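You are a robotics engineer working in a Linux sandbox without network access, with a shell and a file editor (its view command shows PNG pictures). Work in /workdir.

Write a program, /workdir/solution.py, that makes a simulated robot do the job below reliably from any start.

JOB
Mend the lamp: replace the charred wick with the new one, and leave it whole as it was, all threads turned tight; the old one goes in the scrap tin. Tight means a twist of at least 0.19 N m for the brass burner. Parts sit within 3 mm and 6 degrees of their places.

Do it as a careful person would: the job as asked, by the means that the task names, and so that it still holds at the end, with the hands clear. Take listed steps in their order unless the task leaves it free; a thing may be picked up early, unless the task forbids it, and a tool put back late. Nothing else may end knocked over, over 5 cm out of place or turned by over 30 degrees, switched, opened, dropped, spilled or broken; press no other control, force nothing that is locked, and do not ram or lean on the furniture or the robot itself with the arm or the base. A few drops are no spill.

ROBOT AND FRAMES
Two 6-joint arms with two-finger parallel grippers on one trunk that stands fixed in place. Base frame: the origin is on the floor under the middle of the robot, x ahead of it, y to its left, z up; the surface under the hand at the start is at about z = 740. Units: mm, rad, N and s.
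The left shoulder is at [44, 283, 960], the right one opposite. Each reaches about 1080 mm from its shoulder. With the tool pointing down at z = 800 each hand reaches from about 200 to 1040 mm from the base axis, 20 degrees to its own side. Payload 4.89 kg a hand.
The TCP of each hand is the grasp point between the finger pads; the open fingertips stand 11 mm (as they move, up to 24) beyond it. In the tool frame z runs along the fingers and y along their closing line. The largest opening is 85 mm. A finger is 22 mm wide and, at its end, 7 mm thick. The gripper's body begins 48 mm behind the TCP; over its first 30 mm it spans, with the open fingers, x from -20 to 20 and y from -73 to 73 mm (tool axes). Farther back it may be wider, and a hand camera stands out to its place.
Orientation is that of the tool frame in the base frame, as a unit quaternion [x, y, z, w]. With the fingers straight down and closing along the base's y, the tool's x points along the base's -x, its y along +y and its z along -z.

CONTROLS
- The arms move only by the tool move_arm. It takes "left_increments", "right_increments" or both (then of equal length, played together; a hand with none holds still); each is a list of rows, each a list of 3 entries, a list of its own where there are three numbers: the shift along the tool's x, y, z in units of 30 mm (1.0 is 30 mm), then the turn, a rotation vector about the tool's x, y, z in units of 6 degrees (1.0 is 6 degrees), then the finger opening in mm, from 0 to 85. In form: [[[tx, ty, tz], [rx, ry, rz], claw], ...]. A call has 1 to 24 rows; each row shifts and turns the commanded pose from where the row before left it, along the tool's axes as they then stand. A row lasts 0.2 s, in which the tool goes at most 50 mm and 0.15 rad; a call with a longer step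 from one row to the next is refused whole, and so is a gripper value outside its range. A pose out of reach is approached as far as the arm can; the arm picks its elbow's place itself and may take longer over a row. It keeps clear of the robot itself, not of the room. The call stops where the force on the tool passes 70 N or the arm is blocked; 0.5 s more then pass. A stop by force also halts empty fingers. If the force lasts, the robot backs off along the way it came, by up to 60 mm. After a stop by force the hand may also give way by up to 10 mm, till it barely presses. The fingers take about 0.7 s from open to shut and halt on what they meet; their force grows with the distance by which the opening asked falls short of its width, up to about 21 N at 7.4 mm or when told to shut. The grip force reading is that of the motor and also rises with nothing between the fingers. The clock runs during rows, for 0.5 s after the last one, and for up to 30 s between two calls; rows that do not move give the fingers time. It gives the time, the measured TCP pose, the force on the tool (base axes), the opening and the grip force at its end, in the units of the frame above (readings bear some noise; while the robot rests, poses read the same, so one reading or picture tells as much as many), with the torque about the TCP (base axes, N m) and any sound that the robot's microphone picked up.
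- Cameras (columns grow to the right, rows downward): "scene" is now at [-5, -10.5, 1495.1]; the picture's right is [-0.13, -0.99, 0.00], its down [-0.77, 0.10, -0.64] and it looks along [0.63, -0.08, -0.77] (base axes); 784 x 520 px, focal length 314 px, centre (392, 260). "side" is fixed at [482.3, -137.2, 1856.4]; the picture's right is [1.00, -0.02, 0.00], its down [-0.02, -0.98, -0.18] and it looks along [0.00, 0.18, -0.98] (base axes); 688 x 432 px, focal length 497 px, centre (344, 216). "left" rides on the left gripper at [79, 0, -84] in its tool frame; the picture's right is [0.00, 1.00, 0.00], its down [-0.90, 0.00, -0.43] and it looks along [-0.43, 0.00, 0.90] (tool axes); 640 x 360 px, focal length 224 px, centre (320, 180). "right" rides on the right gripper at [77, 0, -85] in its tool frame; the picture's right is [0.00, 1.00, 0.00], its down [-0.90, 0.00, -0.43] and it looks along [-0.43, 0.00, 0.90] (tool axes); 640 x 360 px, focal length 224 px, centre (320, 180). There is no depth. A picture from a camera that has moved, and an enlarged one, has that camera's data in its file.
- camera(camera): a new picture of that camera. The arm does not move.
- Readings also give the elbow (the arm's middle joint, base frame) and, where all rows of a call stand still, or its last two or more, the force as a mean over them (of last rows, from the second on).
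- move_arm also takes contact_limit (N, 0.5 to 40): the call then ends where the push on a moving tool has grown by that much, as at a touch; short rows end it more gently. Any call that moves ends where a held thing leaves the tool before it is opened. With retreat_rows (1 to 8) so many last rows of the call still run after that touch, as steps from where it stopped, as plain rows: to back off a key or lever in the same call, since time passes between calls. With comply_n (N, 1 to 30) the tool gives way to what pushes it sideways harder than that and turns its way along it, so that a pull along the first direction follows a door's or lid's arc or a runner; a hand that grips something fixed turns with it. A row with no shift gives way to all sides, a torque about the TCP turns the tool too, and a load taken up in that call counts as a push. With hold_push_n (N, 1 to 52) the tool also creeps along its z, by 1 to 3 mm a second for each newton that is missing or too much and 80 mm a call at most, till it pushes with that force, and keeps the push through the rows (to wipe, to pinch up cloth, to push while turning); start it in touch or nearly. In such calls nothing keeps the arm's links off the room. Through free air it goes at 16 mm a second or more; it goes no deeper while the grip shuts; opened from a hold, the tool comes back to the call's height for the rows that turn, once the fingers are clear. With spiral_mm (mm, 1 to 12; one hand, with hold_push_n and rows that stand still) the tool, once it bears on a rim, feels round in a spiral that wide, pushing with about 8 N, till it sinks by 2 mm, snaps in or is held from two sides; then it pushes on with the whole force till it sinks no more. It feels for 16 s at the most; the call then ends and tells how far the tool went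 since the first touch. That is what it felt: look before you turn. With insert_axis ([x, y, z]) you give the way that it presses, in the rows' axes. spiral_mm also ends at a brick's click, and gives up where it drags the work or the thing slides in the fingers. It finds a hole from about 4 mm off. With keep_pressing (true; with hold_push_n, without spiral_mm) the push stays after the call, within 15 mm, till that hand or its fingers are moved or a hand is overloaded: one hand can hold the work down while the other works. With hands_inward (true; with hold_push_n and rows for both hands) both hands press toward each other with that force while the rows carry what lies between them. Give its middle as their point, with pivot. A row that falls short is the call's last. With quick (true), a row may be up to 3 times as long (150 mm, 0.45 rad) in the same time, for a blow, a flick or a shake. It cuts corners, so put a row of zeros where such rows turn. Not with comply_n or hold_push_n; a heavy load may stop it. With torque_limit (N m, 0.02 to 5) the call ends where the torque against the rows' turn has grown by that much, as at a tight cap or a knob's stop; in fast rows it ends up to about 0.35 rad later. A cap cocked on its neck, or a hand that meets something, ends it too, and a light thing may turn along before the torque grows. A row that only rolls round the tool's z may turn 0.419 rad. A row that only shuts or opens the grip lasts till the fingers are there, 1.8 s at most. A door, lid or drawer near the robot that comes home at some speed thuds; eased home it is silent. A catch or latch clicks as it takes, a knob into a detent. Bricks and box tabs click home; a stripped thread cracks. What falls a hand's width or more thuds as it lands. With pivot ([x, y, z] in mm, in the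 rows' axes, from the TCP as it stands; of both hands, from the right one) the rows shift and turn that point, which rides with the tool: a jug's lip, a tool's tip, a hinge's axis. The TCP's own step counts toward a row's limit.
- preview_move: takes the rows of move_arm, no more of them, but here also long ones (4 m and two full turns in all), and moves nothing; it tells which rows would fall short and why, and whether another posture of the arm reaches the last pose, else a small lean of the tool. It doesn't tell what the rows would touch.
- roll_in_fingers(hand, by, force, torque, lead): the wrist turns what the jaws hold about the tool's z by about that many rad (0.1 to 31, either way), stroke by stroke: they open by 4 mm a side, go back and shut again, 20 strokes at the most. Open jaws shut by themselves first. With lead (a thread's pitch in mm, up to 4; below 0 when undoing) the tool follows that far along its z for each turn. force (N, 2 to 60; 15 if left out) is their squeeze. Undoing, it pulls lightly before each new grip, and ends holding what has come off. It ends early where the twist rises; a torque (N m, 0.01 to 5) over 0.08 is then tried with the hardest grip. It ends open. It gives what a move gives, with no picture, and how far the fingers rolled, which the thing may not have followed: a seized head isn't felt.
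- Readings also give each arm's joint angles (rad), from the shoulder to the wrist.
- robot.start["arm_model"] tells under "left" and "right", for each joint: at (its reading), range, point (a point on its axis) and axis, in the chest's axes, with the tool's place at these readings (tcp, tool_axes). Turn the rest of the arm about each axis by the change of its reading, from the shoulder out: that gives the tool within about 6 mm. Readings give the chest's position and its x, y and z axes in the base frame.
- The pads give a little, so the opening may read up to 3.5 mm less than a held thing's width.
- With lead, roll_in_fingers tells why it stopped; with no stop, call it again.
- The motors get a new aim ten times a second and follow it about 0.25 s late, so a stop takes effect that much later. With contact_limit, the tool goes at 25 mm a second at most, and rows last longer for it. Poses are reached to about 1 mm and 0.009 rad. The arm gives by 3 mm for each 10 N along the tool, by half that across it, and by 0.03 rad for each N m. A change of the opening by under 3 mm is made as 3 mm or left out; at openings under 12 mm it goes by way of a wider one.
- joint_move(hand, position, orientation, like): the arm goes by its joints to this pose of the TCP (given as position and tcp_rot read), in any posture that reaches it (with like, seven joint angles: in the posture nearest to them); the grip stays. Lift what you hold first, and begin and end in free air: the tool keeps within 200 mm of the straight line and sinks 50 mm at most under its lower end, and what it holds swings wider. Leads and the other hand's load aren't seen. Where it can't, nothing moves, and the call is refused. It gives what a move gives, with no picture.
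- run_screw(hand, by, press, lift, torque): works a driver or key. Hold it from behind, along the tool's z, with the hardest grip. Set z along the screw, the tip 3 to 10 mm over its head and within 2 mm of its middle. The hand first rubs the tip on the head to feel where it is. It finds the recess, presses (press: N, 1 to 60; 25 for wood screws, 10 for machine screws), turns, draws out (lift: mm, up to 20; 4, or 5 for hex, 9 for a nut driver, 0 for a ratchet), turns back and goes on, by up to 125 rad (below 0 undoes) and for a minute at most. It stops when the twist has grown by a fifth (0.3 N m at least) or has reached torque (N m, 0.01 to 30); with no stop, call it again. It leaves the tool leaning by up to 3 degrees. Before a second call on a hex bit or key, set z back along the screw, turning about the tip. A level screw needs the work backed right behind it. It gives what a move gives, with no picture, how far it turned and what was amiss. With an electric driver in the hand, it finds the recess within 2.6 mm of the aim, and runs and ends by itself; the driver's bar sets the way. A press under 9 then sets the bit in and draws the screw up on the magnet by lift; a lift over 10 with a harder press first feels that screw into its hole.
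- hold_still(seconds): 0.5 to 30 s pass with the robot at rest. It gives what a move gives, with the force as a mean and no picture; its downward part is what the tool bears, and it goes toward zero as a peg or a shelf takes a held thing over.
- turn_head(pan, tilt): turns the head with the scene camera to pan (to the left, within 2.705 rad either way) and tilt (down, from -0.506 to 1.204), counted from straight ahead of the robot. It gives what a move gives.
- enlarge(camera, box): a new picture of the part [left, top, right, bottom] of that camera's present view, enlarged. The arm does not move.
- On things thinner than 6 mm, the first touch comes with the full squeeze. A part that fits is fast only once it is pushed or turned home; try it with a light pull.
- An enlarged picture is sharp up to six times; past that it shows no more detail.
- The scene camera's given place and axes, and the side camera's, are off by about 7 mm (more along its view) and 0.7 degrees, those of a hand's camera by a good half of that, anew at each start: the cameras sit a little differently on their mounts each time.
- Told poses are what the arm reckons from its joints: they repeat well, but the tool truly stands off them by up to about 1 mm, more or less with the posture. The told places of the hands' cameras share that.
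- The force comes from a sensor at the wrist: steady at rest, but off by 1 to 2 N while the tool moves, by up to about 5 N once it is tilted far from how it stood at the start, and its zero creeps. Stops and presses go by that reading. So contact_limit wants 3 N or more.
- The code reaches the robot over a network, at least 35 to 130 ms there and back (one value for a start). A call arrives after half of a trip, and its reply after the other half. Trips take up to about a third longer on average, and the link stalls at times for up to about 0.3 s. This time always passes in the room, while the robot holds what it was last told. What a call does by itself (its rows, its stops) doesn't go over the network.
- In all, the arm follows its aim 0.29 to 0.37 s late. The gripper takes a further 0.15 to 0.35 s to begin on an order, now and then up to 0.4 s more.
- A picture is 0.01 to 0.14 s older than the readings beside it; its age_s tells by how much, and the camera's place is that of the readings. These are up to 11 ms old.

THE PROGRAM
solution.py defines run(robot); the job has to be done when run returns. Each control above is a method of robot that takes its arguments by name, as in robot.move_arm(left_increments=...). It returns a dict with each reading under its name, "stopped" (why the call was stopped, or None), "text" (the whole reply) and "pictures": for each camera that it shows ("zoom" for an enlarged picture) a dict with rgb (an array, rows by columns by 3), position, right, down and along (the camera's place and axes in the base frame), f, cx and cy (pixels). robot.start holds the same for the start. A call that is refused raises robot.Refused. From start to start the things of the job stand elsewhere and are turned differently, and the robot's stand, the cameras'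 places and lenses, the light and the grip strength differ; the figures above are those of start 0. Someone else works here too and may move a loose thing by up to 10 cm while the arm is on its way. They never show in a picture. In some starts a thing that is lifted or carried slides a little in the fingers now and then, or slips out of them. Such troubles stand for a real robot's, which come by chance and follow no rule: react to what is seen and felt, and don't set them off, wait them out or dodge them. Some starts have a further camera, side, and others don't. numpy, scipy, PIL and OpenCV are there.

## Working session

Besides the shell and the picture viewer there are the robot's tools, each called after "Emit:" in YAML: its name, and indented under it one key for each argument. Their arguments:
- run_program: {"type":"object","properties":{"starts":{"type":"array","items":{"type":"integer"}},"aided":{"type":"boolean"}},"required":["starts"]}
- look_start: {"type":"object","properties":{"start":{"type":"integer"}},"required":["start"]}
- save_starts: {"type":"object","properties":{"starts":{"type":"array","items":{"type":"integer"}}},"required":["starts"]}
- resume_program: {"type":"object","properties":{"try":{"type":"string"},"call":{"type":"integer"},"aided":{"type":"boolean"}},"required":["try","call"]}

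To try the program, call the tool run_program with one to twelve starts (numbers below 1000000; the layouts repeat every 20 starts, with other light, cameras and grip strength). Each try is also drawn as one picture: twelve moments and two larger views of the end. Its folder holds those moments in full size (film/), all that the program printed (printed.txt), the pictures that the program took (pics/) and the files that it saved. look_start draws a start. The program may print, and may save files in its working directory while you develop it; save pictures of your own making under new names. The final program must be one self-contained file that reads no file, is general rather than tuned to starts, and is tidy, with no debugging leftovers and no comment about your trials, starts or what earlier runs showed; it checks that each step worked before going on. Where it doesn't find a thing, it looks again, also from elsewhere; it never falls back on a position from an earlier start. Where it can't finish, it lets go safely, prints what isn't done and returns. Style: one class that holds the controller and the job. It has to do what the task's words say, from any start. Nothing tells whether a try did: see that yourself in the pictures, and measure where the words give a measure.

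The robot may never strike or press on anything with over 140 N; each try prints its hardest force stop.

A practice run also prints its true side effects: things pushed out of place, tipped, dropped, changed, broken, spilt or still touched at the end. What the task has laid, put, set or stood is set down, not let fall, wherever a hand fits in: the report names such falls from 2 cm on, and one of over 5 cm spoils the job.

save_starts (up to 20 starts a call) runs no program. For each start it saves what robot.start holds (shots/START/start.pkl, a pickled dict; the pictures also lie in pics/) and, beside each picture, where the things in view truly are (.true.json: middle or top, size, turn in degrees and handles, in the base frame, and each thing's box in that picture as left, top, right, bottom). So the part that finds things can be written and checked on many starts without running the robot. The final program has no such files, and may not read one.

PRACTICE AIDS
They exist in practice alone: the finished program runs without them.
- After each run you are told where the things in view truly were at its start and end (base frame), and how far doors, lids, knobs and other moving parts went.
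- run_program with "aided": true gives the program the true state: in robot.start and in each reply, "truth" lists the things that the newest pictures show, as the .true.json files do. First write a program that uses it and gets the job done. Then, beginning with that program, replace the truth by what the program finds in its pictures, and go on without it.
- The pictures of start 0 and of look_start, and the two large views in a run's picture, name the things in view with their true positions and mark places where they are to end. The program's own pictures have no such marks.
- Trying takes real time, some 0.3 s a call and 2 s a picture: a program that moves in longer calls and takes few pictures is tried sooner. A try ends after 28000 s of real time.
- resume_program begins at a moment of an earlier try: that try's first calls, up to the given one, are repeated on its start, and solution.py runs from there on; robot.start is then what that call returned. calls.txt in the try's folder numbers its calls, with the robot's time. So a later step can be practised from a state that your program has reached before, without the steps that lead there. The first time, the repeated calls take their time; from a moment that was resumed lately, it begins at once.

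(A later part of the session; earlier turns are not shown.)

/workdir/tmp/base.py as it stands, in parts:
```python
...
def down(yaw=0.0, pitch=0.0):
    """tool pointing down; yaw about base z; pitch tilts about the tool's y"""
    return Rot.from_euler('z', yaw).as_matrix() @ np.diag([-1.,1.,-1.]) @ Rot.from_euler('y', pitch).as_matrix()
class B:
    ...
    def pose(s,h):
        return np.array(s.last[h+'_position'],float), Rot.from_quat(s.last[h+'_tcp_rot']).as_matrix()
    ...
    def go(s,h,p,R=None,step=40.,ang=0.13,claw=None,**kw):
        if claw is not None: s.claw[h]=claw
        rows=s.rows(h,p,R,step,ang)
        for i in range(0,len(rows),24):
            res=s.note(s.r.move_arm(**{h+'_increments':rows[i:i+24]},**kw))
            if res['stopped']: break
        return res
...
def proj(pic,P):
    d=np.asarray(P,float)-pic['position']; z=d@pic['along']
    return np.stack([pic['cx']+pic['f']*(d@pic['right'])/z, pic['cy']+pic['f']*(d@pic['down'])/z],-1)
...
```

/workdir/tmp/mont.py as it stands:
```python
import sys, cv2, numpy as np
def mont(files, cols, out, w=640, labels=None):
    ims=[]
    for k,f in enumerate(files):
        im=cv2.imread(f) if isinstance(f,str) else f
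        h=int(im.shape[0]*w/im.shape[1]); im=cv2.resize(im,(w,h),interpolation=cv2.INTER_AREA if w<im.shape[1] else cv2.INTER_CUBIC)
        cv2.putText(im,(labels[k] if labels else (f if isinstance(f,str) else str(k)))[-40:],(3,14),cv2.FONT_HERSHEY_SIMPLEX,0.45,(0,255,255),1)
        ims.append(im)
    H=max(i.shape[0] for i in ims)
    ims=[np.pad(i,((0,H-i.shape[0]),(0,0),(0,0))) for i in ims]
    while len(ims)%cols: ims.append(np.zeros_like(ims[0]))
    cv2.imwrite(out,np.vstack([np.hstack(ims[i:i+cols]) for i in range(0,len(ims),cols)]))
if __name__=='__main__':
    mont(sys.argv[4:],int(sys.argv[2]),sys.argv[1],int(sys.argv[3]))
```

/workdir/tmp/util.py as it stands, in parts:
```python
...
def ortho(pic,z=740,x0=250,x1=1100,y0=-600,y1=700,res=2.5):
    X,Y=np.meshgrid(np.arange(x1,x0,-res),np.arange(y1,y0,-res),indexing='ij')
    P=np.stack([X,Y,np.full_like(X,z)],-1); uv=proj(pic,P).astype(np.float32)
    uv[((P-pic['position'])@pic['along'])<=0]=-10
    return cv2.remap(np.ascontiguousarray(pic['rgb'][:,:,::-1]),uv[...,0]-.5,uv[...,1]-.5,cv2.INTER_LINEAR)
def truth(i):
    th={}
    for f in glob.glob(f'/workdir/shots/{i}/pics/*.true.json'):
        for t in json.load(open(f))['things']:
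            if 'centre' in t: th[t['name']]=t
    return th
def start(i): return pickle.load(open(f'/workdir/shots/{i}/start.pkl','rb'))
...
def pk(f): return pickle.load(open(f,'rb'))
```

Emit:
run_program:
  starts: [1]

```text
start 1: the program ran to its end; ended at 78 s after 59 calls; force stops 0; side effects: none; picture: runs/010_start1/film.png
truly, at the start (base frame, mm): oil lamp font middle [754.0, 270.0, 797.0], turned -81.0 degrees; wick middle [866.0, 409.0, 755.0], turned 35.0 degrees; glass chimney middle [754.0, 270.0, 896.0], turned -81.0 degrees; milk glass shade middle [754.0, 270.0, 890.0], turned -81.0 degrees; brass burner middle [754.0, 270.0, 842.0], turned -81.0 degrees; scrap tin top [727.0, 39.0, 744.0], turned 169.0 degrees
truly, at the end (base frame, mm): oil lamp font middle [754.0, 270.0, 797.0], turned -81.0 degrees; wick middle [866.0, 409.0, 755.0], turned 35.0 degrees; glass chimney middle [754.0, 270.0, 896.0], turned -81.0 degrees; milk glass shade middle [754.0, 270.0, 890.0], turned -81.0 degrees; brass burner middle [754.0, 270.0, 842.0], turned -81.0 degrees; scrap tin top [727.0, 39.0, 744.0], turned 169.0 degrees; scrap tin middle [727.0, 39.0, 751.0], turned 169.0 degrees
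[ 0.1 -0.9 -0.4] [-2.  1. -1.] | hold [-0.1 -0.6 -0.2] [0. 0. 2.] | hold [-0.1 -0.6 -0.2] [0. 0. 2.]
     | [0.3 0.5 0. ] [-1.  3.  2.] | [0.2 0.4 0.1] [0. 0. 2.] | [-0.2 -0.8 -0.2] [ 0.  0. -7.] | [ 0.2  0.3 -0.4] [-2.  1. -1.] cmd off [-0.2  0.3  0.1]
[0.2 0.  0.6] [-6. -1.  1.] | hold [ 0.3 -0.1  0.6] [-4. -1.  1.] | hold [ 0.3 -0.1  0.6] [-4. -1.  1.]
     | [ 0.   0.  -0.4] [ 6.  1. -1.] | [ 0.2 -0.3  0.2] [-4. -1. -1.] | [-0.2  0.7  0.4] [4. 1. 1.] | [-0.8 -0.7 -0.8] [-4. -1.  1.] cmd off [-0.5 -0.5 -0.8]
[ 0.4 -0.  -0.3] [-4. -3.  0.] | hold [ 0.4 -0.1 -0.3] [-4. -3.  2.] | hold [ 0.4 -0.1 -0.2] [-4. -3.  2.]
     | [ 0.1 -0.1  0.8] [5. 2. 2.] | [-0.1  0.9 -0.3] [-1. -2. -6.] | [-0.8 -0.4 -0.3] [-1. -2.  3.] | [ 0.3 -0.2 -0.3] [-1. -2.  3.] cmd off [ 0.5 -0.2 -0.2]
[-0.1 -0.4  0.9] [-3. -1. -3.] | hold [-0.1 -0.  -0.3] [-3. -1. -3.] | hold [-0.1 -0.  -0.3] [-3. -1. -3.]
     | [-0.2 -0.2  1. ] [3. 1. 3.] | [ 0.2 -0.3 -0.1] [0. 0. 3.] | [ 0.2 -0.3 -0.1] [ 0.  0. -5.] | [-0.3  0.3  0. ] [0. 0. 3.] cmd off [-0.2  0.9 -0.6]
[0.2 0.1 0.6] [-6. -2.  0.] | hold [0.2 0.2 0.5] [-4.  0.  0.] | hold [0.2 0.2 0.5] [-4.  0.  0.]
     | [ 0.1  0.2 -0.6] [ 8. -3.  0.] | [0.4 0.2 0.9] [-8.  1. -2.] | [-0.3 -1.  -0.3] [ 6. -2. -2.] | [ 0.3  0.1 -0.2] [ 0.  6. -2.] cmd off [-0.3  0.4 -0.6]
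[ 0.  -0.4  0.2] [ 2.  0. -1.] | hold [ 0.4 -0.1  0.1] [ 3. -4. -1.] | hold [ 0.4 -0.1  0.1] [ 3. -4. -1.]
     | [-0.5 -0.5  0.1] [ 3. -4. -1.] | [0.2 0.7 0.1] [-1.  6. -3.] | [-0.4 -0.1 -0.1] [-6. -3.  5.] | [ 0.4  0.3 -0.1] [ 4.  1. -5.] cmd off [ 0.2 -0.2 -0.1]
[ 0.1  0.4 -0.4] [ 1. -2. -3.] | hold [-0.1 -0.   0.1] [ 1. -6. -3.] | hold [-0.1 -0.  -0. ] [ 0. -4. -3.]
     | [ 0.  -0.   0.1] [-4.  3.  6.] | [0.6 0.3 0.2] [ 5. -2. -3.] | [-0.3 -0.2  0.3] [-1. -3. -3.] | [-0.4 -0.1 -0.7] [-4.  3. -3.] cmd off [-0.3  0.  -0.5]
down [ 0.4 -0.  -0.3] [-1. -3. -3.]
down [ 0.5 -0.2 -0.1] [-1. -3. -3.]
down [ 0.5 -0.1 -0. ] [-1. -3. -3.]
down [ 0.5 -0.  -0.1] [-1. -3. -3.]
down [ 0.1 -0.1 -0.1] [-1. -3. -3.]
down [ 0.4 -0.1  0.1] [-2. -5. -3.]
down [ 0.4 -0.3  0.4] [-1. -3. -3.]
down [ 0.2 -0.1 -0.1] [-1. -3. -3.]
[ 7.65595089e+01 -2.76571813e-02 -8.42655376e+01] [-0.43107091 -0.00176991  0.90237592] [-6.69624494e-04  9.99997526e-01  1.70267429e-03]
[ 76.4   0.1 -84.1] [-0.4305  0.      0.9025] [-3.e-04  1.e+00 -1.e-04]
```

```bash
cat $(ls -d /workdir/runs/* | tail -1)/printed.txt | sed 's/  */ /g'
```

```text
[ 0.1 -0.9 -0.4] [-2. 1. -1.] | hold [-0.1 -0.6 -0.2] [0. 0. 2.] | hold [-0.1 -0.6 -0.2] [0. 0. 2.]
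 | [0.3 0.5 0. ] [-1. 3. 2.] | [0.2 0.4 0.1] [0. 0. 2.] | [-0.2 -0.8 -0.2] [ 0. 0. -7.] | [ 0.2 0.3 -0.4] [-2. 1. -1.] cmd off [-0.2 0.3 0.1]
[0.2 0. 0.6] [-6. -1. 1.] | hold [ 0.3 -0.1 0.6] [-4. -1. 1.] | hold [ 0.3 -0.1 0.6] [-4. -1. 1.]
 | [ 0. 0. -0.4] [ 6. 1. -1.] | [ 0.2 -0.3 0.2] [-4. -1. -1.] | [-0.2 0.7 0.4] [4. 1. 1.] | [-0.8 -0.7 -0.8] [-4. -1. 1.] cmd off [-0.5 -0.5 -0.8]
[ 0.4 -0. -0.3] [-4. -3. 0.] | hold [ 0.4 -0.1 -0.3] [-4. -3. 2.] | hold [ 0.4 -0.1 -0.2] [-4. -3. 2.]
 | [ 0.1 -0.1 0.8] [5. 2. 2.] | [-0.1 0.9 -0.3] [-1. -2. -6.] | [-0.8 -0.4 -0.3] [-1. -2. 3.] | [ 0.3 -0.2 -0.3] [-1. -2. 3.] cmd off [ 0.5 -0.2 -0.2]
[-0.1 -0.4 0.9] [-3. -1. -3.] | hold [-0.1 -0. -0.3] [-3. -1. -3.] | hold [-0.1 -0. -0.3] [-3. -1. -3.]
 | [-0.2 -0.2 1. ] [3. 1. 3.] | [ 0.2 -0.3 -0.1] [0. 0. 3.] | [ 0.2 -0.3 -0.1] [ 0. 0. -5.] | [-0.3 0.3 0. ] [0. 0. 3.] cmd off [-0.2 0.9 -0.6]
[0.2 0.1 0.6] [-6. -2. 0.] | hold [0.2 0.2 0.5] [-4. 0. 0.] | hold [0.2 0.2 0.5] [-4. 0. 0.]
 | [ 0.1 0.2 -0.6] [ 8. -3. 0.] | [0.4 0.2 0.9] [-8. 1. -2.] | [-0.3 -1. -0.3] [ 6. -2. -2.] | [ 0.3 0.1 -0.2] [ 0. 6. -2.] cmd off [-0.3 0.4 -0.6]
[ 0. -0.4 0.2] [ 2. 0. -1.] | hold [ 0.4 -0.1 0.1] [ 3. -4. -1.] | hold [ 0.4 -0.1 0.1] [ 3. -4. -1.]
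 | [-0.5 -0.5 0.1] [ 3. -4. -1.] | [0.2 0.7 0.1] [-1. 6. -3.] | [-0.4 -0.1 -0.1] [-6. -3. 5.] | [ 0.4 0.3 -0.1] [ 4. 1. -5.] cmd off [ 0.2 -0.2 -0.1]
[ 0.1 0.4 -0.4] [ 1. -2. -3.] | hold [-0.1 -0. 0.1] [ 1. -6. -3.] | hold [-0.1 -0. -0. ] [ 0. -4. -3.]
 | [ 0. -0. 0.1] [-4. 3. 6.] | [0.6 0.3 0.2] [ 5. -2. -3.] | [-0.3 -0.2 0.3] [-1. -3. -3.] | [-0.4 -0.1 -0.7] [-4. 3. -3.] cmd off [-0.3 0. -0.5]
down [ 0.4 -0. -0.3] [-1. -3. -3.]
down [ 0.5 -0.2 -0.1] [-1. -3. -3.]
down [ 0.5 -0.1 -0. ] [-1. -3. -3.]
down [ 0.5 -0. -0.1] [-1. -3. -3.]
down [ 0.1 -0.1 -0.1] [-1. -3. -3.]
down [ 0.4 -0.1 0.1] [-2. -5. -3.]
down [ 0.4 -0.3 0.4] [-1. -3. -3.]
down [ 0.2 -0.1 -0.1] [-1. -3. -3.]
[ 7.65595089e+01 -2.76571813e-02 -8.42655376e+01] [-0.43107091 -0.00176991 0.90237592] [-6.69624494e-04 9.99997526e-01 1.70267429e-03]
[ 76.4 0.1 -84.1] [-0.4305 0. 0.9025] [-3.e-04 1.e+00 -1.e-04]
```

```bash
cd /workdir && cat tmp/base.py > solution.py; cat >> solution.py <<'EOF'
def run(robot):
    b=B(robot); h='left'; D={'start':robot.start['pictures']}; truth={}
    def note(res):
        for t in res.get('truth',[]):
            if 'centre' in t: truth[t['name']]=t
        return res
    note(robot.start)
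    L=np.array(truth['oil lamp font']['centre'][:2])
    def cam(c,name):
        robot.hold_still(seconds=0.5); D[name]=note(robot.camera(camera=c))['pictures'][c]; return D[name]
    def zoom(P,half,name):
        robot.hold_still(seconds=0.5)
        p,R=b.pose(h); pic=dict(D['A']); pic['position']=p+R@[78,0,-84.5]; pic['right']=R[:,1]; pic['along']=R@[-.43,0,.903]; pic['down']=R@[-.903,0,-.43]
        u,v=proj(pic,P); r=half*pic['f']/((np.array(P)-pic['position'])@pic['along'])
        D[name]=note(robot.enlarge(camera=h,box=[int(x) for x in [max(0,u-r),max(0,v-r),min(640,u+r),min(360,v+r)]]))['pictures']['zoom']
    b.go('right',[520,-420,1140],down()); cam('right','R')
    b.go(h,[L[0]-60,L[1]+170,1130],down()); cam(h,'A'); cam('scene','S')
    b.go(h,[L[0]-70,max(L[1]-100,-60),1130],down()); cam(h,'B')
    for k,(yaw,z,dx,dy) in enumerate([(0,1030,0,0),(-1.4,1030,0,0),(1.4,1030,0,0),(0,1000,0,70),(0,1090,-60,0)]):
        b.go(h,[L[0]+dx,L[1]+dy,z],down(yaw)); zoom([*L,943],45,'C%d'%k)
    D['truth']=truth
    pickle.dump(D,open('data.pkl','wb'))
    print({k:(t['centre'][:2],t['yaw']) for k,t in truth.items() if k in('wick','scrap tin','oil lamp font')})
EOF
```

```text
(no output)
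```

Emit:
run_program:
  starts: [20,21,22,23,24,25,26,27,28,29]
  aided: true

```text
start 20: the program ran to its end; ended at 30 s after 26 calls; force stops 0; side effects: none; picture: runs/011_start20/film.png
truly, at the start (base frame, mm): oil lamp font middle [538.0, -63.0, 797.0], turned -9.0 degrees; wick middle [459.0, 134.0, 755.0], turned -170.0 degrees; glass chimney middle [538.0, -63.0, 896.0], turned -9.0 degrees; milk glass shade middle [538.0, -63.0, 890.0], turned -9.0 degrees; brass burner middle [538.0, -63.0, 842.0], turned -9.0 degrees; scrap tin top [676.0, -242.0, 744.0], turned -119.0 degrees; scrap tin middle [676.0, -242.0, 751.0], turned -119.0 degrees; tree leaflet middle [876.0, -219.0, 873.0], turned 90.0 degrees; scrolled arm middle [633.0, -557.0, 781.0], turned 0.0 degrees; lamp leaflet middle [874.0, 209.0, 873.0], turned -90.0 degrees
truly, at the end (base frame, mm): oil lamp font middle [538.0, -63.0, 797.0], turned -9.0 degrees; wick middle [459.0, 134.0, 755.0], turned -170.0 degrees; glass chimney middle [538.0, -63.0, 896.0], turned -9.0 degrees; milk glass shade middle [538.0, -63.0, 890.0], turned -9.0 degrees; brass burner middle [538.0, -63.0, 842.0], turned -9.0 degrees; scrap tin top [676.0, -242.0, 744.0], turned -119.0 degrees; brass stem middle [495.0, -530.0, 762.0], turned -90.0 degrees; scrolled arm middle [633.0, -557.0, 781.0], turned 0.0 degrees; scrolled arm middle [633.0, -599.0, 781.0], turned 0.0 degrees; ruby bead middle [495.0, -597.0, 754.0], turned -90.0 degrees; scrap tin middle [676.0, -242.0, 751.0], turned -119.0 degrees; scrolled arm middle [633.0, -641.0, 781.0], turned 0.0 degrees; slotted rail middle [627.0, -620.0, 757.0], turned -90.0 degrees
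{'oil lamp font': ([538.0, -63.0], -9.0), 'wick': ([459.0, 134.0], -170.0), 'scrap tin': ([676.0, -242.0], -119.0)}

start 21: the program ran to its end; ended at 32 s after 26 calls; force stops 0; side effects: none; picture: runs/011_start21/film.png
truly, at the start (base frame, mm): oil lamp font middle [754.0, 270.0, 797.0], turned -81.0 degrees; wick middle [866.0, 409.0, 755.0], turned 35.0 degrees; glass chimney middle [754.0, 270.0, 896.0], turned -81.0 degrees; milk glass shade middle [754.0, 270.0, 890.0], turned -81.0 degrees; brass burner middle [754.0, 270.0, 842.0], turned -81.0 degrees; scrap tin top [727.0, 39.0, 744.0], turned 169.0 degrees
truly, at the end (base frame, mm): oil lamp font middle [754.0, 270.0, 797.0], turned -81.0 degrees; wick middle [866.0, 409.0, 755.0], turned 35.0 degrees; glass chimney middle [754.0, 270.0, 896.0], turned -81.0 degrees; milk glass shade middle [754.0, 270.0, 890.0], turned -81.0 degrees; brass burner middle [754.0, 270.0, 842.0], turned -81.0 degrees; scrap tin top [727.0, 39.0, 744.0], turned 169.0 degrees; brass stem middle [645.0, -380.0, 762.0], turned -90.0 degrees; ruby bead middle [645.0, -447.0, 754.0], turned -90.0 degrees; scrap tin middle [727.0, 39.0, 751.0], turned 169.0 degrees; brass hub middle [645.0, -535.0, 754.0], turned -90.0 degrees; lamp leaflet middle [1024.0, 359.0, 873.0], turned -90.0 degrees; scrolled arm middle [783.0, -407.0, 781.0], turned 0.0 degrees; scrolled arm middle [783.0, -449.0, 781.0], turned 0.0 degrees; scrolled arm middle [783.0, -491.0, 781.0], turned 0.0 degrees
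{'oil lamp font': ([754.0, 270.0], -81.0), 'wick': ([866.0, 409.0], 35.0), 'scrap tin': ([727.0, 39.0], 169.0)}

start 22: the program ran to its end; ended at 29 s after 26 calls; force stops 0; side effects: none; picture: runs/011_start22/film.png
truly, at the start (base frame, mm): oil lamp font middle [685.0, 79.0, 797.0], turned -36.0 degrees; wick middle [484.0, 110.0, 755.0], turned 130.0 degrees; glass chimney middle [685.0, 79.0, 896.0], turned -36.0 degrees; milk glass shade middle [685.0, 79.0, 890.0], turned -36.0 degrees; brass burner middle [685.0, 79.0, 842.0], turned -36.0 degrees; scrap tin top [853.0, -109.0, 744.0], turned -22.0 degrees; lamp leaflet middle [718.0, 377.0, 873.0], turned -45.0 degrees; scrap tin middle [853.0, -109.0, 751.0], turned -22.0 degrees
truly, at the end (base frame, mm): oil lamp font middle [685.0, 79.0, 797.0], turned -36.0 degrees; wick middle [484.0, 110.0, 755.0], turned 130.0 degrees; glass chimney middle [685.0, 79.0, 896.0], turned -36.0 degrees; milk glass shade middle [685.0, 79.0, 890.0], turned -36.0 degrees; brass burner middle [685.0, 79.0, 842.0], turned -36.0 degrees; scrap tin top [853.0, -109.0, 744.0], turned -22.0 degrees; lamp leaflet middle [718.0, 377.0, 873.0], turned -45.0 degrees
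{'oil lamp font': ([685.0, 79.0], -36.0), 'wick': ([484.0, 110.0], 130.0), 'scrap tin': ([853.0, -109.0], -22.0)}

start 23: the program ran to its end; ended at 29 s after 26 calls; force stops 0; side effects: none; picture: runs/011_start23/film.png
truly, at the start (base frame, mm): oil lamp font middle [659.0, 200.0, 797.0], turned -103.0 degrees; wick middle [619.0, 341.0, 755.0], turned -64.0 degrees; glass chimney middle [659.0, 200.0, 896.0], turned -103.0 degrees; milk glass shade middle [659.0, 200.0, 890.0], turned -103.0 degrees; brass burner middle [659.0, 200.0, 842.0], turned -103.0 degrees; scrap tin top [630.0, -193.0, 744.0], turned -77.0 degrees; scrap tin middle [630.0, -193.0, 751.0], turned -77.0 degrees
truly, at the end (base frame, mm): oil lamp font middle [659.0, 200.0, 797.0], turned -103.0 degrees; wick middle [619.0, 341.0, 755.0], turned -64.0 degrees; glass chimney middle [659.0, 200.0, 896.0], turned -103.0 degrees; milk glass shade middle [659.0, 200.0, 890.0], turned -103.0 degrees; brass burner middle [659.0, 200.0, 842.0], turned -103.0 degrees; scrap tin top [630.0, -193.0, 744.0], turned -77.0 degrees; brass stem middle [595.0, -430.0, 762.0], turned -90.0 degrees; ruby bead middle [595.0, -497.0, 754.0], turned -90.0 degrees; scrolled arm middle [733.0, -457.0, 781.0], turned 0.0 degrees; scrolled arm middle [733.0, -499.0, 781.0], turned 0.0 degrees; brass hub middle [595.0, -585.0, 754.0], turned -90.0 degrees; scrolled arm middle [733.0, -541.0, 781.0], turned 0.0 degrees; scrolled arm middle [733.0, -583.0, 781.0], turned 0.0 degrees; slotted rail middle [727.0, -520.0, 757.0], turned -90.0 degrees
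{'oil lamp font': ([659.0, 200.0], -103.0), 'wick': ([619.0, 341.0], -64.0), 'scrap tin': ([630.0, -193.0], -77.0)}

start 24: the program ran to its end; ended at 30 s after 26 calls; force stops 0; side effects: none; picture: runs/011_start24/film.png
truly, at the start (base frame, mm): oil lamp font middle [804.0, 82.0, 797.0], turned -45.0 degrees; wick middle [601.0, -14.0, 755.0], turned -121.0 degrees; glass chimney middle [804.0, 82.0, 896.0], turned -45.0 degrees; milk glass shade middle [804.0, 82.0, 890.0], turned -45.0 degrees; brass burner middle [804.0, 82.0, 842.0], turned -45.0 degrees; scrap tin top [729.0, -89.0, 744.0], turned 13.0 degrees; brass stem middle [645.0, -530.0, 762.0], turned -90.0 degrees; scrap tin middle [729.0, -89.0, 751.0], turned 13.0 degrees; scrolled arm middle [783.0, -557.0, 781.0], turned 0.0 degrees; ruby bead middle [645.0, -597.0, 754.0], turned -90.0 degrees; scrolled arm middle [783.0, -599.0, 781.0], turned 0.0 degrees
truly, at the end (base frame, mm): oil lamp font middle [804.0, 82.0, 797.0], turned -45.0 degrees; wick middle [601.0, -14.0, 755.0], turned -121.0 degrees; glass chimney middle [804.0, 82.0, 896.0], turned -45.0 degrees; milk glass shade middle [804.0, 82.0, 890.0], turned -45.0 degrees; brass burner middle [804.0, 82.0, 842.0], turned -45.0 degrees; scrap tin top [729.0, -89.0, 744.0], turned 13.0 degrees; scrap tin middle [729.0, -89.0, 751.0], turned 13.0 degrees; lamp leaflet middle [1024.0, 209.0, 873.0], turned -90.0 degrees; brass stem middle [645.0, -530.0, 762.0], turned -90.0 degrees; ruby bead middle [645.0, -597.0, 754.0], turned -90.0 degrees
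{'oil lamp font': ([804.0, 82.0], -45.0), 'wick': ([601.0, -14.0], -121.0), 'scrap tin': ([729.0, -89.0], 13.0)}

start 25: the program ran to its end; ended at 31 s after 26 calls; force stops 0; side effects: none; picture: runs/011_start25/film.png
truly, at the start (base frame, mm): oil lamp font middle [655.0, 243.0, 797.0], turned -135.0 degrees; wick middle [739.0, 355.0, 755.0], turned -106.0 degrees; glass chimney middle [655.0, 243.0, 896.0], turned -135.0 degrees; milk glass shade middle [655.0, 243.0, 890.0], turned -135.0 degrees; brass burner middle [655.0, 243.0, 842.0], turned -135.0 degrees; scrap tin top [703.0, -97.0, 744.0], turned -108.0 degrees; scrap tin middle [703.0, -97.0, 751.0], turned -108.0 degrees
truly, at the end (base frame, mm): oil lamp font middle [655.0, 243.0, 797.0], turned -135.0 degrees; wick middle [739.0, 355.0, 755.0], turned -106.0 degrees; glass chimney middle [655.0, 243.0, 896.0], turned -135.0 degrees; milk glass shade middle [655.0, 243.0, 890.0], turned -135.0 degrees; brass burner middle [655.0, 243.0, 842.0], turned -135.0 degrees; scrap tin top [703.0, -97.0, 744.0], turned -108.0 degrees; brass stem middle [595.0, -430.0, 762.0], turned -90.0 degrees; ruby bead middle [595.0, -497.0, 754.0], turned -90.0 degrees; scrolled arm middle [733.0, -457.0, 781.0], turned 0.0 degrees; scrolled arm middle [733.0, -499.0, 781.0], turned 0.0 degrees; brass hub middle [595.0, -585.0, 754.0], turned -90.0 degrees; scrolled arm middle [733.0, -541.0, 781.0], turned 0.0 degrees; scrolled arm middle [733.0, -583.0, 781.0], turned 0.0 degrees; slotted rail middle [727.0, -520.0, 757.0], turned -90.0 degrees; lamp leaflet middle [958.0, 311.0, 873.0], turned -90.0 degrees
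{'oil lamp font': ([655.0, 243.0], -135.0), 'wick': ([739.0, 355.0], -106.0), 'scrap tin': ([703.0, -97.0], -108.0)}

start 26: the program ran to its end; ended at 30 s after 26 calls; force stops 0; side effects: none; picture: runs/011_start26/film.png
truly, at the start (base frame, mm): oil lamp font middle [576.0, 54.0, 797.0], turned -112.0 degrees; wick middle [685.0, 230.0, 755.0], turned -82.0 degrees; glass chimney middle [576.0, 54.0, 896.0], turned -112.0 degrees; milk glass shade middle [576.0, 54.0, 890.0], turned -112.0 degrees; brass burner middle [576.0, 54.0, 842.0], turned -112.0 degrees; scrap tin top [550.0, -133.0, 744.0], turned -39.0 degrees; scrap tin middle [550.0, -133.0, 751.0], turned -39.0 degrees
truly, at the end (base frame, mm): oil lamp font middle [576.0, 54.0, 797.0], turned -112.0 degrees; wick middle [685.0, 230.0, 755.0], turned -82.0 degrees; glass chimney middle [576.0, 54.0, 896.0], turned -112.0 degrees; milk glass shade middle [576.0, 54.0, 890.0], turned -112.0 degrees; brass burner middle [576.0, 54.0, 842.0], turned -112.0 degrees; scrap tin top [550.0, -133.0, 744.0], turned -39.0 degrees; scrap tin middle [550.0, -133.0, 751.0], turned -39.0 degrees; brass stem middle [495.0, -580.0, 762.0], turned -90.0 degrees; scrolled arm middle [633.0, -607.0, 781.0], turned 0.0 degrees; scrolled arm middle [633.0, -649.0, 781.0], turned 0.0 degrees; ruby bead middle [495.0, -647.0, 754.0], turned -90.0 degrees
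{'oil lamp font': ([576.0, 54.0], -112.0), 'wick': ([685.0, 230.0], -82.0), 'scrap tin': ([550.0, -133.0], -39.0)}

start 27: the program ran to its end; ended at 30 s after 26 calls; force stops 0; side effects: none; picture: runs/011_start27/film.png
truly, at the start (base frame, mm): oil lamp font middle [828.0, 86.0, 797.0], turned -40.0 degrees; wick middle [656.0, -28.0, 755.0], turned 109.0 degrees; glass chimney middle [828.0, 86.0, 896.0], turned -40.0 degrees; milk glass shade middle [828.0, 86.0, 890.0], turned -40.0 degrees; brass burner middle [828.0, 86.0, 842.0], turned -40.0 degrees; scrap tin top [877.0, -103.0, 744.0], turned -138.0 degrees; lamp leaflet middle [930.0, 306.0, 873.0], turned -45.0 degrees
truly, at the end (base frame, mm): oil lamp font middle [828.0, 86.0, 797.0], turned -40.0 degrees; wick middle [656.0, -28.0, 755.0], turned 109.0 degrees; glass chimney middle [828.0, 86.0, 896.0], turned -40.0 degrees; milk glass shade middle [828.0, 86.0, 890.0], turned -40.0 degrees; brass burner middle [828.0, 86.0, 842.0], turned -40.0 degrees; scrap tin top [877.0, -103.0, 744.0], turned -138.0 degrees; lamp leaflet middle [930.0, 306.0, 873.0], turned -45.0 degrees; scrap tin middle [877.0, -103.0, 751.0], turned -138.0 degrees
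{'oil lamp font': ([828.0, 86.0], -40.0), 'wick': ([656.0, -28.0], 109.0), 'scrap tin': ([877.0, -103.0], -138.0)}

start 28: the program ran to its end; ended at 30 s after 26 calls; force stops 0; side effects: none; picture: runs/011_start28/film.png
truly, at the start (base frame, mm): oil lamp font middle [617.0, 83.0, 797.0], turned -78.0 degrees; wick middle [671.0, 252.0, 755.0], turned -3.0 degrees; glass chimney middle [617.0, 83.0, 896.0], turned -78.0 degrees; milk glass shade middle [617.0, 83.0, 890.0], turned -78.0 degrees; brass burner middle [617.0, 83.0, 842.0], turned -78.0 degrees; scrap tin top [632.0, -183.0, 744.0], turned -61.0 degrees; scrap tin middle [632.0, -183.0, 751.0], turned -61.0 degrees; lamp leaflet middle [924.0, 309.0, 873.0], turned -90.0 degrees; brass stem middle [545.0, -430.0, 762.0], turned -90.0 degrees; scrolled arm middle [683.0, -457.0, 781.0], turned 0.0 degrees
truly, at the end (base frame, mm): oil lamp font middle [617.0, 83.0, 797.0], turned -78.0 degrees; wick middle [671.0, 252.0, 755.0], turned -3.0 degrees; glass chimney middle [617.0, 83.0, 896.0], turned -78.0 degrees; milk glass shade middle [617.0, 83.0, 890.0], turned -78.0 degrees; brass burner middle [617.0, 83.0, 842.0], turned -78.0 degrees; scrap tin top [632.0, -183.0, 744.0], turned -61.0 degrees; brass stem middle [545.0, -430.0, 762.0], turned -90.0 degrees; ruby bead middle [545.0, -497.0, 754.0], turned -90.0 degrees; scrolled arm middle [683.0, -457.0, 781.0], turned 0.0 degrees; scrolled arm middle [683.0, -499.0, 781.0], turned 0.0 degrees; scrolled arm middle [683.0, -541.0, 781.0], turned 0.0 degrees; brass hub middle [545.0, -585.0, 754.0], turned -90.0 degrees; scrolled arm middle [683.0, -583.0, 781.0], turned 0.0 degrees; slotted rail middle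 [677.0, -520.0, 757.0], turned -90.0 degrees; scrap tin middle [632.0, -183.0, 751.0], turned -61.0 degrees
{'oil lamp font': ([617.0, 83.0], -78.0), 'wick': ([671.0, 252.0], -3.0), 'scrap tin': ([632.0, -183.0], -61.0)}

start 29: the program ran to its end; ended at 32 s after 26 calls; force stops 0; side effects: none; picture: runs/011_start29/film.png
truly, at the start (base frame, mm): oil lamp font middle [764.0, 244.0, 797.0], turned -69.0 degrees; wick middle [628.0, 380.0, 755.0], turned 3.0 degrees; glass chimney middle [764.0, 244.0, 896.0], turned -69.0 degrees; milk glass shade middle [764.0, 244.0, 890.0], turned -69.0 degrees; brass burner middle [764.0, 244.0, 842.0], turned -69.0 degrees; scrap tin top [686.0, -160.0, 744.0], turned -57.0 degrees; scrap tin middle [686.0, -160.0, 751.0], turned -57.0 degrees
truly, at the end (base frame, mm): oil lamp font middle [764.0, 244.0, 797.0], turned -69.0 degrees; wick middle [628.0, 380.0, 755.0], turned 3.0 degrees; glass chimney middle [764.0, 244.0, 896.0], turned -69.0 degrees; milk glass shade middle [764.0, 244.0, 890.0], turned -69.0 degrees; brass burner middle [764.0, 244.0, 842.0], turned -69.0 degrees; scrap tin top [686.0, -160.0, 744.0], turned -57.0 degrees; brass stem middle [645.0, -380.0, 762.0], turned -90.0 degrees; ruby bead middle [645.0, -447.0, 754.0], turned -90.0 degrees; brass hub middle [645.0, -535.0, 754.0], turned -90.0 degrees; lamp leaflet middle [1027.0, 366.0, 873.0], turned -90.0 degrees; scrolled arm middle [783.0, -407.0, 781.0], turned 0.0 degrees; scrolled arm middle [783.0, -449.0, 781.0], turned 0.0 degrees; scrolled arm middle [783.0, -491.0, 781.0], turned 0.0 degrees
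{'oil lamp font': ([764.0, 244.0], -69.0), 'wick': ([628.0, 380.0], 3.0), 'scrap tin': ([686.0, -160.0], -57.0)}
```

```bash
cd /workdir/tmp && cat > t1.py <<'EOF'
from util import *
ims=[]
for i in (20,21,22,24,27,29):
    D=pk(f'../runs/011_start{i}/data.pkl')
    ims+=[ortho(D[k]) for k in 'AB']+[D['C1']['rgb'][:,:,::-1].copy()]
mont(ims,6,'a.png',330)
EOF
python3 t1.py
```

```text
(no output)
```

View /workdir/tmp/a.png

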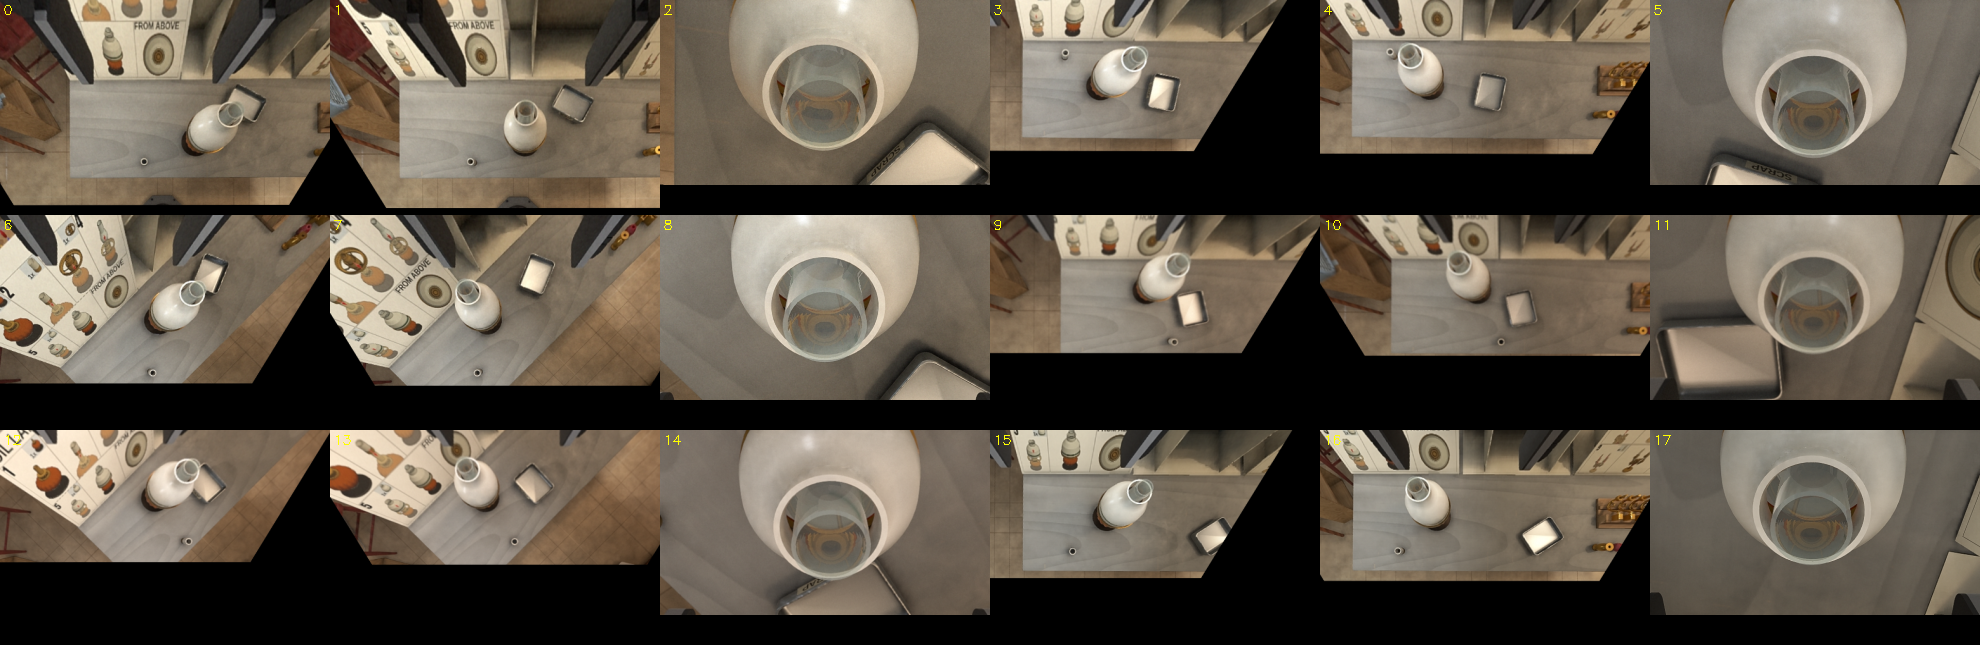

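```bash
cd /workdir/tmp && cat > vis.py <<'EOF'
import numpy as np, cv2
from types import SimpleNamespace as Record
from scipy.spatial.transform import Rotation
from scipy.optimize import least_squares
UP=np.array([0.,0.,1.])
def unit(v):
    return v / np.maximum(np.linalg.norm(v, axis=-1, keepdims=True), 1e-9)
def make_view(picture, mount=np.zeros(6)):
    told = np.column_stack([picture[k] for k in ("right", "down", "along")]).astype(float)
    view = Record(image=np.sqrt(picture["rgb"].astype(np.float32) / 255), f=picture["f"],
                  centre=np.array([picture["cx"], picture["cy"]]) - 0.5,
                  told_axes=Rotation.from_matrix(told).as_matrix(), told_position=np.array(picture["position"], float), fields={})
    remount(view, mount)
    return view
def remount(view, mount):
    view.position = view.told_position + view.told_axes @ mount[:3]
    view.axes = view.told_axes @ Rotation.from_rotvec(mount[3:]).as_matrix()
def project(view, points):
    local = (points - view.position) @ view.axes
    depth = np.maximum(local[..., 2:], 1.0)
    return view.centre + view.f * local[..., :2] / depth
def sample(image, pixels, border=cv2.BORDER_CONSTANT):
    flat = pixels.reshape(-1, 2).astype(np.float32)
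    padded = np.zeros((-(-len(flat) // 1024) * 1024, 2), np.float32)
    padded[:len(flat)] = flat
    values = cv2.remap(image, padded.reshape(-1, 1024, 2), None, cv2.INTER_LINEAR, borderMode=border)
    return values.reshape(len(padded), -1)[:len(flat)].reshape(*pixels.shape[:-1], -1)
def in_frame(view, pixels, margin=2):
    height, width = view.image.shape[:2]
    return ((pixels > margin) & (pixels < [width - 1 - margin, height - 1 - margin])).all(-1)
def edge_field(view, blur):
    key = round(2 * np.log2(max(blur, 0.5)))
    if key not in view.fields:
        blur = 2 ** (key / 2)
        fine = float(np.clip(blur / 2, 0.7, 2.0))
        smooth = cv2.GaussianBlur(view.image, (0, 0), fine)
        gx, gy = (cv2.Sobel(smooth, cv2.CV_32F, *d) * fine / 8 for d in ((1, 0), (0, 1)))
        xx, yy, xy = (gx * gx).sum(-1), (gy * gy).sum(-1), (gx * gy).sum(-1)
        field = np.dstack([xx - yy, 2 * xy]) / (xx + yy + 0.012 ** 2)[..., None]
        view.fields[key] = cv2.GaussianBlur(field, (0, 0), blur)
    return view.fields[key]
def outline(shape, base, axis, eye, count):
    """points, tangents, visibility; base, axis (N,3)"""
    offset = eye - base
    height = (offset * axis).sum(-1)[:, None]
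    aside = offset - height * axis
    distance = np.linalg.norm(aside, axis=-1)[:, None] + 1e-6
    e1 = unit(aside + [1e-6, 0, 0]); e2 = np.cross(axis, e1)
    radius, level, angle, slope, seen = [], [], [], [], []
    ones = np.ones((len(base), 1))
    for r, z, arc in shape.rings:
        n = max(4, int(count * arc / 180))
        a = np.radians(arc) * ((np.arange(n) + 0.5) * 2 / n - 1)
        radius.append(np.full(n, r)); level.append(np.full(n, z)); angle.append(ones * a)
        slope.append(np.tile([0., 0., 1.], (n, 1))); seen.append(ones * np.ones(n) > 0)
    for (r0, z0), (r1, z1) in shape.sides:
        n = max(2, int(count * np.hypot(r1 - r0, z1 - z0) / (4 * shape.radius)))
        t = (np.arange(n) + 0.5) / n
        r, z = r0 + t * (r1 - r0), z0 + t * (z1 - z0)
        cosine = (r - (z - height) * (r1 - r0) / (z1 - z0)) / distance
        for sign in (1, -1):
            radius.append(r); level.append(z); angle.append(sign * np.arccos(np.clip(cosine, -1, 1)))
            slope.append(np.tile([r1 - r0, z1 - z0, 0.], (n, 1))); seen.append(np.abs(cosine) < 0.95)
    radius, level, slope = (np.concatenate(x) for x in (radius, level, slope))
    angle, seen = np.hstack(angle)[..., None], np.hstack(seen)
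    e1, e2, axis = e1[:, None], e2[:, None], axis[:, None]
    outward = np.cos(angle) * e1 + np.sin(angle) * e2
    around = np.cos(angle) * e2 - np.sin(angle) * e1
    points = base[:, None] + radius[:, None] * outward + level[:, None] * axis
    slope = unit(slope)
    return points, slope[:, :1] * outward + slope[:, 1:2] * axis + slope[:, 2:] * around, seen
def agreement(view, points, tangents, seen, tolerance):
    pixels = project(view, points)
    t = unit(project(view, points + 0.1 * tangents) - pixels)
    depth = np.median(np.linalg.norm(points[::max(1,len(points)//50), 0] - view.position, axis=-1))
    field = sample(edge_field(view, tolerance * view.f / depth), pixels)
    match = -(field[..., 0] * (t[..., 0] ** 2 - t[..., 1] ** 2) + field[..., 1] * 2 * t[..., 0] * t[..., 1])
    return (match * seen).sum(-1) / np.maximum(seen.sum(-1), 1)
def score(shape, views, base, axis, tolerance, count=24):
    axis = np.broadcast_to(axis, base.shape); total = np.zeros(len(base))
    for view in views:
        for k in range(0, len(base), 3000):
            part = slice(k, k + 3000)
            total[part] += agreement(view, *outline(shape, base[part], axis[part], view.position, count), tolerance)
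    return total / len(views)
def grid(centre, half, step):
    ticks = np.arange(-int(half / step), int(half / step) + 1) * step
    x, y = np.meshgrid(ticks, ticks)
    return centre + np.column_stack([x.ravel(), y.ravel(), 0 * x.ravel()])
def find_edges(view, points, tangents, reach):
    """nearest strong edge across each model point; returns pixel, normal, ok"""
    pixels = project(view, points)
    t = unit(project(view, points + 0.1 * tangents) - pixels)
    normal = t[:, ::-1] * [1, -1]
    span = max(2.0, reach * view.f / np.median(np.linalg.norm(points - view.position, axis=-1)))
    steps = np.arange(-np.ceil(span) - 3, np.ceil(span) + 3.1, 0.5)
    lines = pixels[:, None] + steps[:, None] * normal[:, None]
    strip = np.mean([sample(view.image, lines + k * t[:, None], cv2.BORDER_REPLICATE) for k in (-2, -1, 0, 1, 2)], 0)
    from scipy.ndimage import gaussian_filter1d
    slope = np.linalg.norm(gaussian_filter1d(strip, 2.0, axis=1, order=1, mode='nearest'), axis=-1) * 2
    peak = (slope[:, 1:-1] >= slope[:, :-2]) & (slope[:, 1:-1] > slope[:, 2:]) & (np.abs(steps[1:-1]) <= span)
    merit = peak * np.minimum(slope[:, 1:-1], 0.05) * np.exp(-(steps[1:-1] / span) ** 2)
    k = merit.argmax(1) + 1; rows = np.arange(len(k))
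    a, b, c = slope[rows, k - 1], slope[rows, k], slope[rows, k + 1]
    shift = steps[k] + 0.25 * (a - c) / np.minimum(a - 2 * b + c, -1e-9)
    ok = (merit.max(1) > 0) & (b > 0.007) & in_frame(view, pixels, span)
    return pixels + np.where(ok, shift, 0)[:, None] * normal, normal, ok
def misfit(shape, view, base, axis, edges, count):
    points = outline(shape, base[None], axis[None], view.position, count)[0][0]
    pixels, normal, ok = edges
    scale = np.linalg.norm(points - view.position, axis=-1) / view.f
    return (((project(view, points) - pixels) * normal).sum(-1) * scale)[ok]
def match_edges(shape, view, base, axis, reach, count):
    points, tangents, seen = (x[0] for x in outline(shape, base[None], axis[None], view.position, count))
    pixels, normal, ok = find_edges(view, points, tangents, reach)
    return pixels, normal, ok & seen
def draw(view, shape, base, axis=UP, count=72):
    im = (view.image[:, :, ::-1] * 255).astype(np.uint8).copy()
    p, t, s = outline(shape, np.array(base,float)[None], np.array(axis,float)[None], view.position, count)
    for u in project(view, p[0][s[0]]): cv2.circle(im, tuple(int(x) for x in np.round(np.clip(u,-1e4,1e4)*16)), 10, (0, 0, 255), -1, cv2.LINE_AA, 4)
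    return im
EOF
cat > t2.py <<'EOF'
from util import *
from vis import *
import time
for i in range(20,30):
    D=pk(f'../runs/011_start{i}/data.pkl'); T=np.array(D['truth']['oil lamp font']['centre'][:2]+[838.])
    views=[make_view(D['C%d'%k]) for k in range(5)]
    x=np.r_[np.zeros(6),T,27.5,24.3]
    mk=lambda x:Record(rings=[(x[9],105,180),(x[10],105,180)],sides=[],radius=27.)
    bases=[]
    for v in views:
        g=grid(T,14,0.7); s=score(mk(x),[v],g,UP,0.7); bases.append(g[s.argmax()])
    for it,reach in enumerate((1.2,1.0,0.6)):
        E=[match_edges(mk(x),v,b,UP,reach,72) for v,b in zip(views,bases)]
        def res(x):
            for v in views: remount(v,x[:6])
            return np.concatenate([misfit(mk(x),v,x[6:9],UP,e,72)/0.15 for v,e in zip(views,E)]+[x[:3]/3,x[3:6]/0.007,[(x[8]-838)/0.05]])
        x=least_squares(res,x,loss='soft_l1',x_scale=[1,1,1,.003,.003,.003,1,1,1,1,1]).x; res(x); bases=[x[6:9]]*5
    print(i,x[:3].round(1),np.degrees(x[3:6]).round(2),(x[6:9]-T).round(1),x[9:].round(2),[(round(float(np.std(misfit(mk(x),v,x[6:9],UP,e,72))),2),int(e[2].sum())) for v,e in zip(views,E)])
EOF
time python3 t2.py
```

```text
20 [ 2.7 -1.6  3.9] [ 0.15 -0.3   0.79] [-0.5 -1.7  0. ] [27.13 23.83] [(0.28, 97), (0.24, 97), (0.29, 92), (0.3, 99), (0.28, 106)]
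21 [ 0.3 -3.1 -0.2] [0.55 0.25 0.04] [-0.6  0.  -0. ] [26.79 23.65] [(0.26, 102), (0.26, 101), (0.24, 100), (0.28, 97), (0.27, 100)]
22 [1.  2.  5.2] [ 0.41 -0.35  0.68] [-0.4 -0.2  0. ] [26.7  23.49] [(0.27, 109), (0.27, 99), (0.24, 101), (0.29, 99), (0.26, 95)]
23 [-0.6 -2.1 -2.4] [ 0.42  0.28 -0.03] [-0.2 -0.3  0. ] [28.05 24.91] [(0.1, 144), (0.08, 144), (0.07, 141), (0.05, 139), (0.06, 143)]
24 [ 1.8 -0.5 -7.1] [-0.24 -0.32 -0.31] [-0.3  0.1 -0. ] [28.13 24.89] [(0.1, 144), (0.11, 144), (0.08, 144), (0.11, 138), (0.08, 144)]
25 [0.1 1.2 3.2] [ 0.24 -0.15  0.49] [-0.5 -0.8 -0. ] [26.64 23.56] [(0.26, 92), (0.27, 94), (0.27, 92), (0.29, 88), (0.28, 90)]
26 [-0.8  1.1 -3. ] [-0.5  -0.37  0.07] [ 0.4 -1.1  0. ] [28.06 24.9 ] [(0.07, 144), (0.07, 143), (0.06, 144), (0.06, 133), (0.07, 144)]
27 [-1.7 -3.5 -3.2] [ 0.09 -0.26  0.02] [-0.7 -0.   0. ] [28.04 24.86] [(0.12, 144), (0.09, 143), (0.08, 143), (0.08, 141), (0.06, 144)]
28 [-0.4  3.  -6.6] [ 0.11 -0.09 -0.05] [-0.1  0.9 -0. ] [28.03 24.84] [(0.05, 135), (0.06, 142), (0.06, 139), (0.1, 134), (0.08, 140)]
29 [1.6 2.  2.9] [-0.41  0.15 -0.05] [-0.1 -0.1  0. ] [28.   24.91] [(0.1, 144), (0.07, 144), (0.06, 144), (0.06, 134), (0.08, 143)]
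real	0m7.846s
user	0m7.583s
sys	0m0.236s
```

```bash
cd /workdir/tmp && sed -i 's/27.5,24.3/28.0,24.9/' t2.py && python3 t2.py
```

```text
20 [ 1.4 -2.   3.1] [0.12 0.02 0.58] [-0.1 -2.2  0. ] [27.25 24.31] [(0.29, 94), (0.26, 99), (0.28, 95), (0.29, 92), (0.29, 84)]
21 [ 0.6 -5.1  1.7] [ 0.41  0.15 -0.41] [-0.6 -0.   0. ] [28.03 24.88] [(0.06, 144), (0.05, 144), (0.05, 144), (0.05, 144), (0.06, 143)]
22 [-0.7  0.5  5.3] [0.15 0.28 0.22] [-0.3 -0.1  0. ] [27.48 24.16] [(0.29, 92), (0.27, 92), (0.24, 88), (0.29, 86), (0.26, 88)]
23 [-0.6 -2.1 -2.4] [ 0.42  0.28 -0.03] [-0.2 -0.3  0. ] [28.05 24.91] [(0.1, 144), (0.08, 144), (0.07, 141), (0.05, 139), (0.06, 143)]
24 [ 0.6 -1.6 -2.9] [-0.54  0.01  0.67] [-0.4  0.1  0. ] [27.59 24.41] [(0.11, 143), (0.13, 144), (0.09, 144), (0.32, 52), (0.11, 144)]
25 [-0.6 -0.5  3.7] [0.2  0.06 0.39] [-0.6 -0.8 -0. ] [28.   24.83] [(0.15, 144), (0.1, 144), (0.09, 143), (0.07, 140), (0.06, 144)]
26 [-0.8  1.1 -3. ] [-0.5  -0.37  0.07] [ 0.4 -1.1  0. ] [28.06 24.9 ] [(0.07, 144), (0.07, 143), (0.06, 144), (0.06, 133), (0.07, 144)]
27 [-1.7 -3.5 -3.2] [ 0.09 -0.26  0.02] [-0.7 -0.   0. ] [28.04 24.86] [(0.12, 144), (0.09, 143), (0.08, 143), (0.08, 141), (0.06, 144)]
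28 [-1.1  1.7 -1.7] [-0.24  0.11  0.48] [-0.2  0.9  0. ] [27.41 24.29] [(0.07, 136), (0.08, 143), (0.09, 140), (0.32, 54), (0.11, 140)]
29 [1.6 2.  2.9] [-0.41  0.15 -0.05] [-0.1 -0.1  0. ] [28.   24.91] [(0.1, 144), (0.07, 144), (0.06, 144), (0.06, 134), (0.08, 143)]
```

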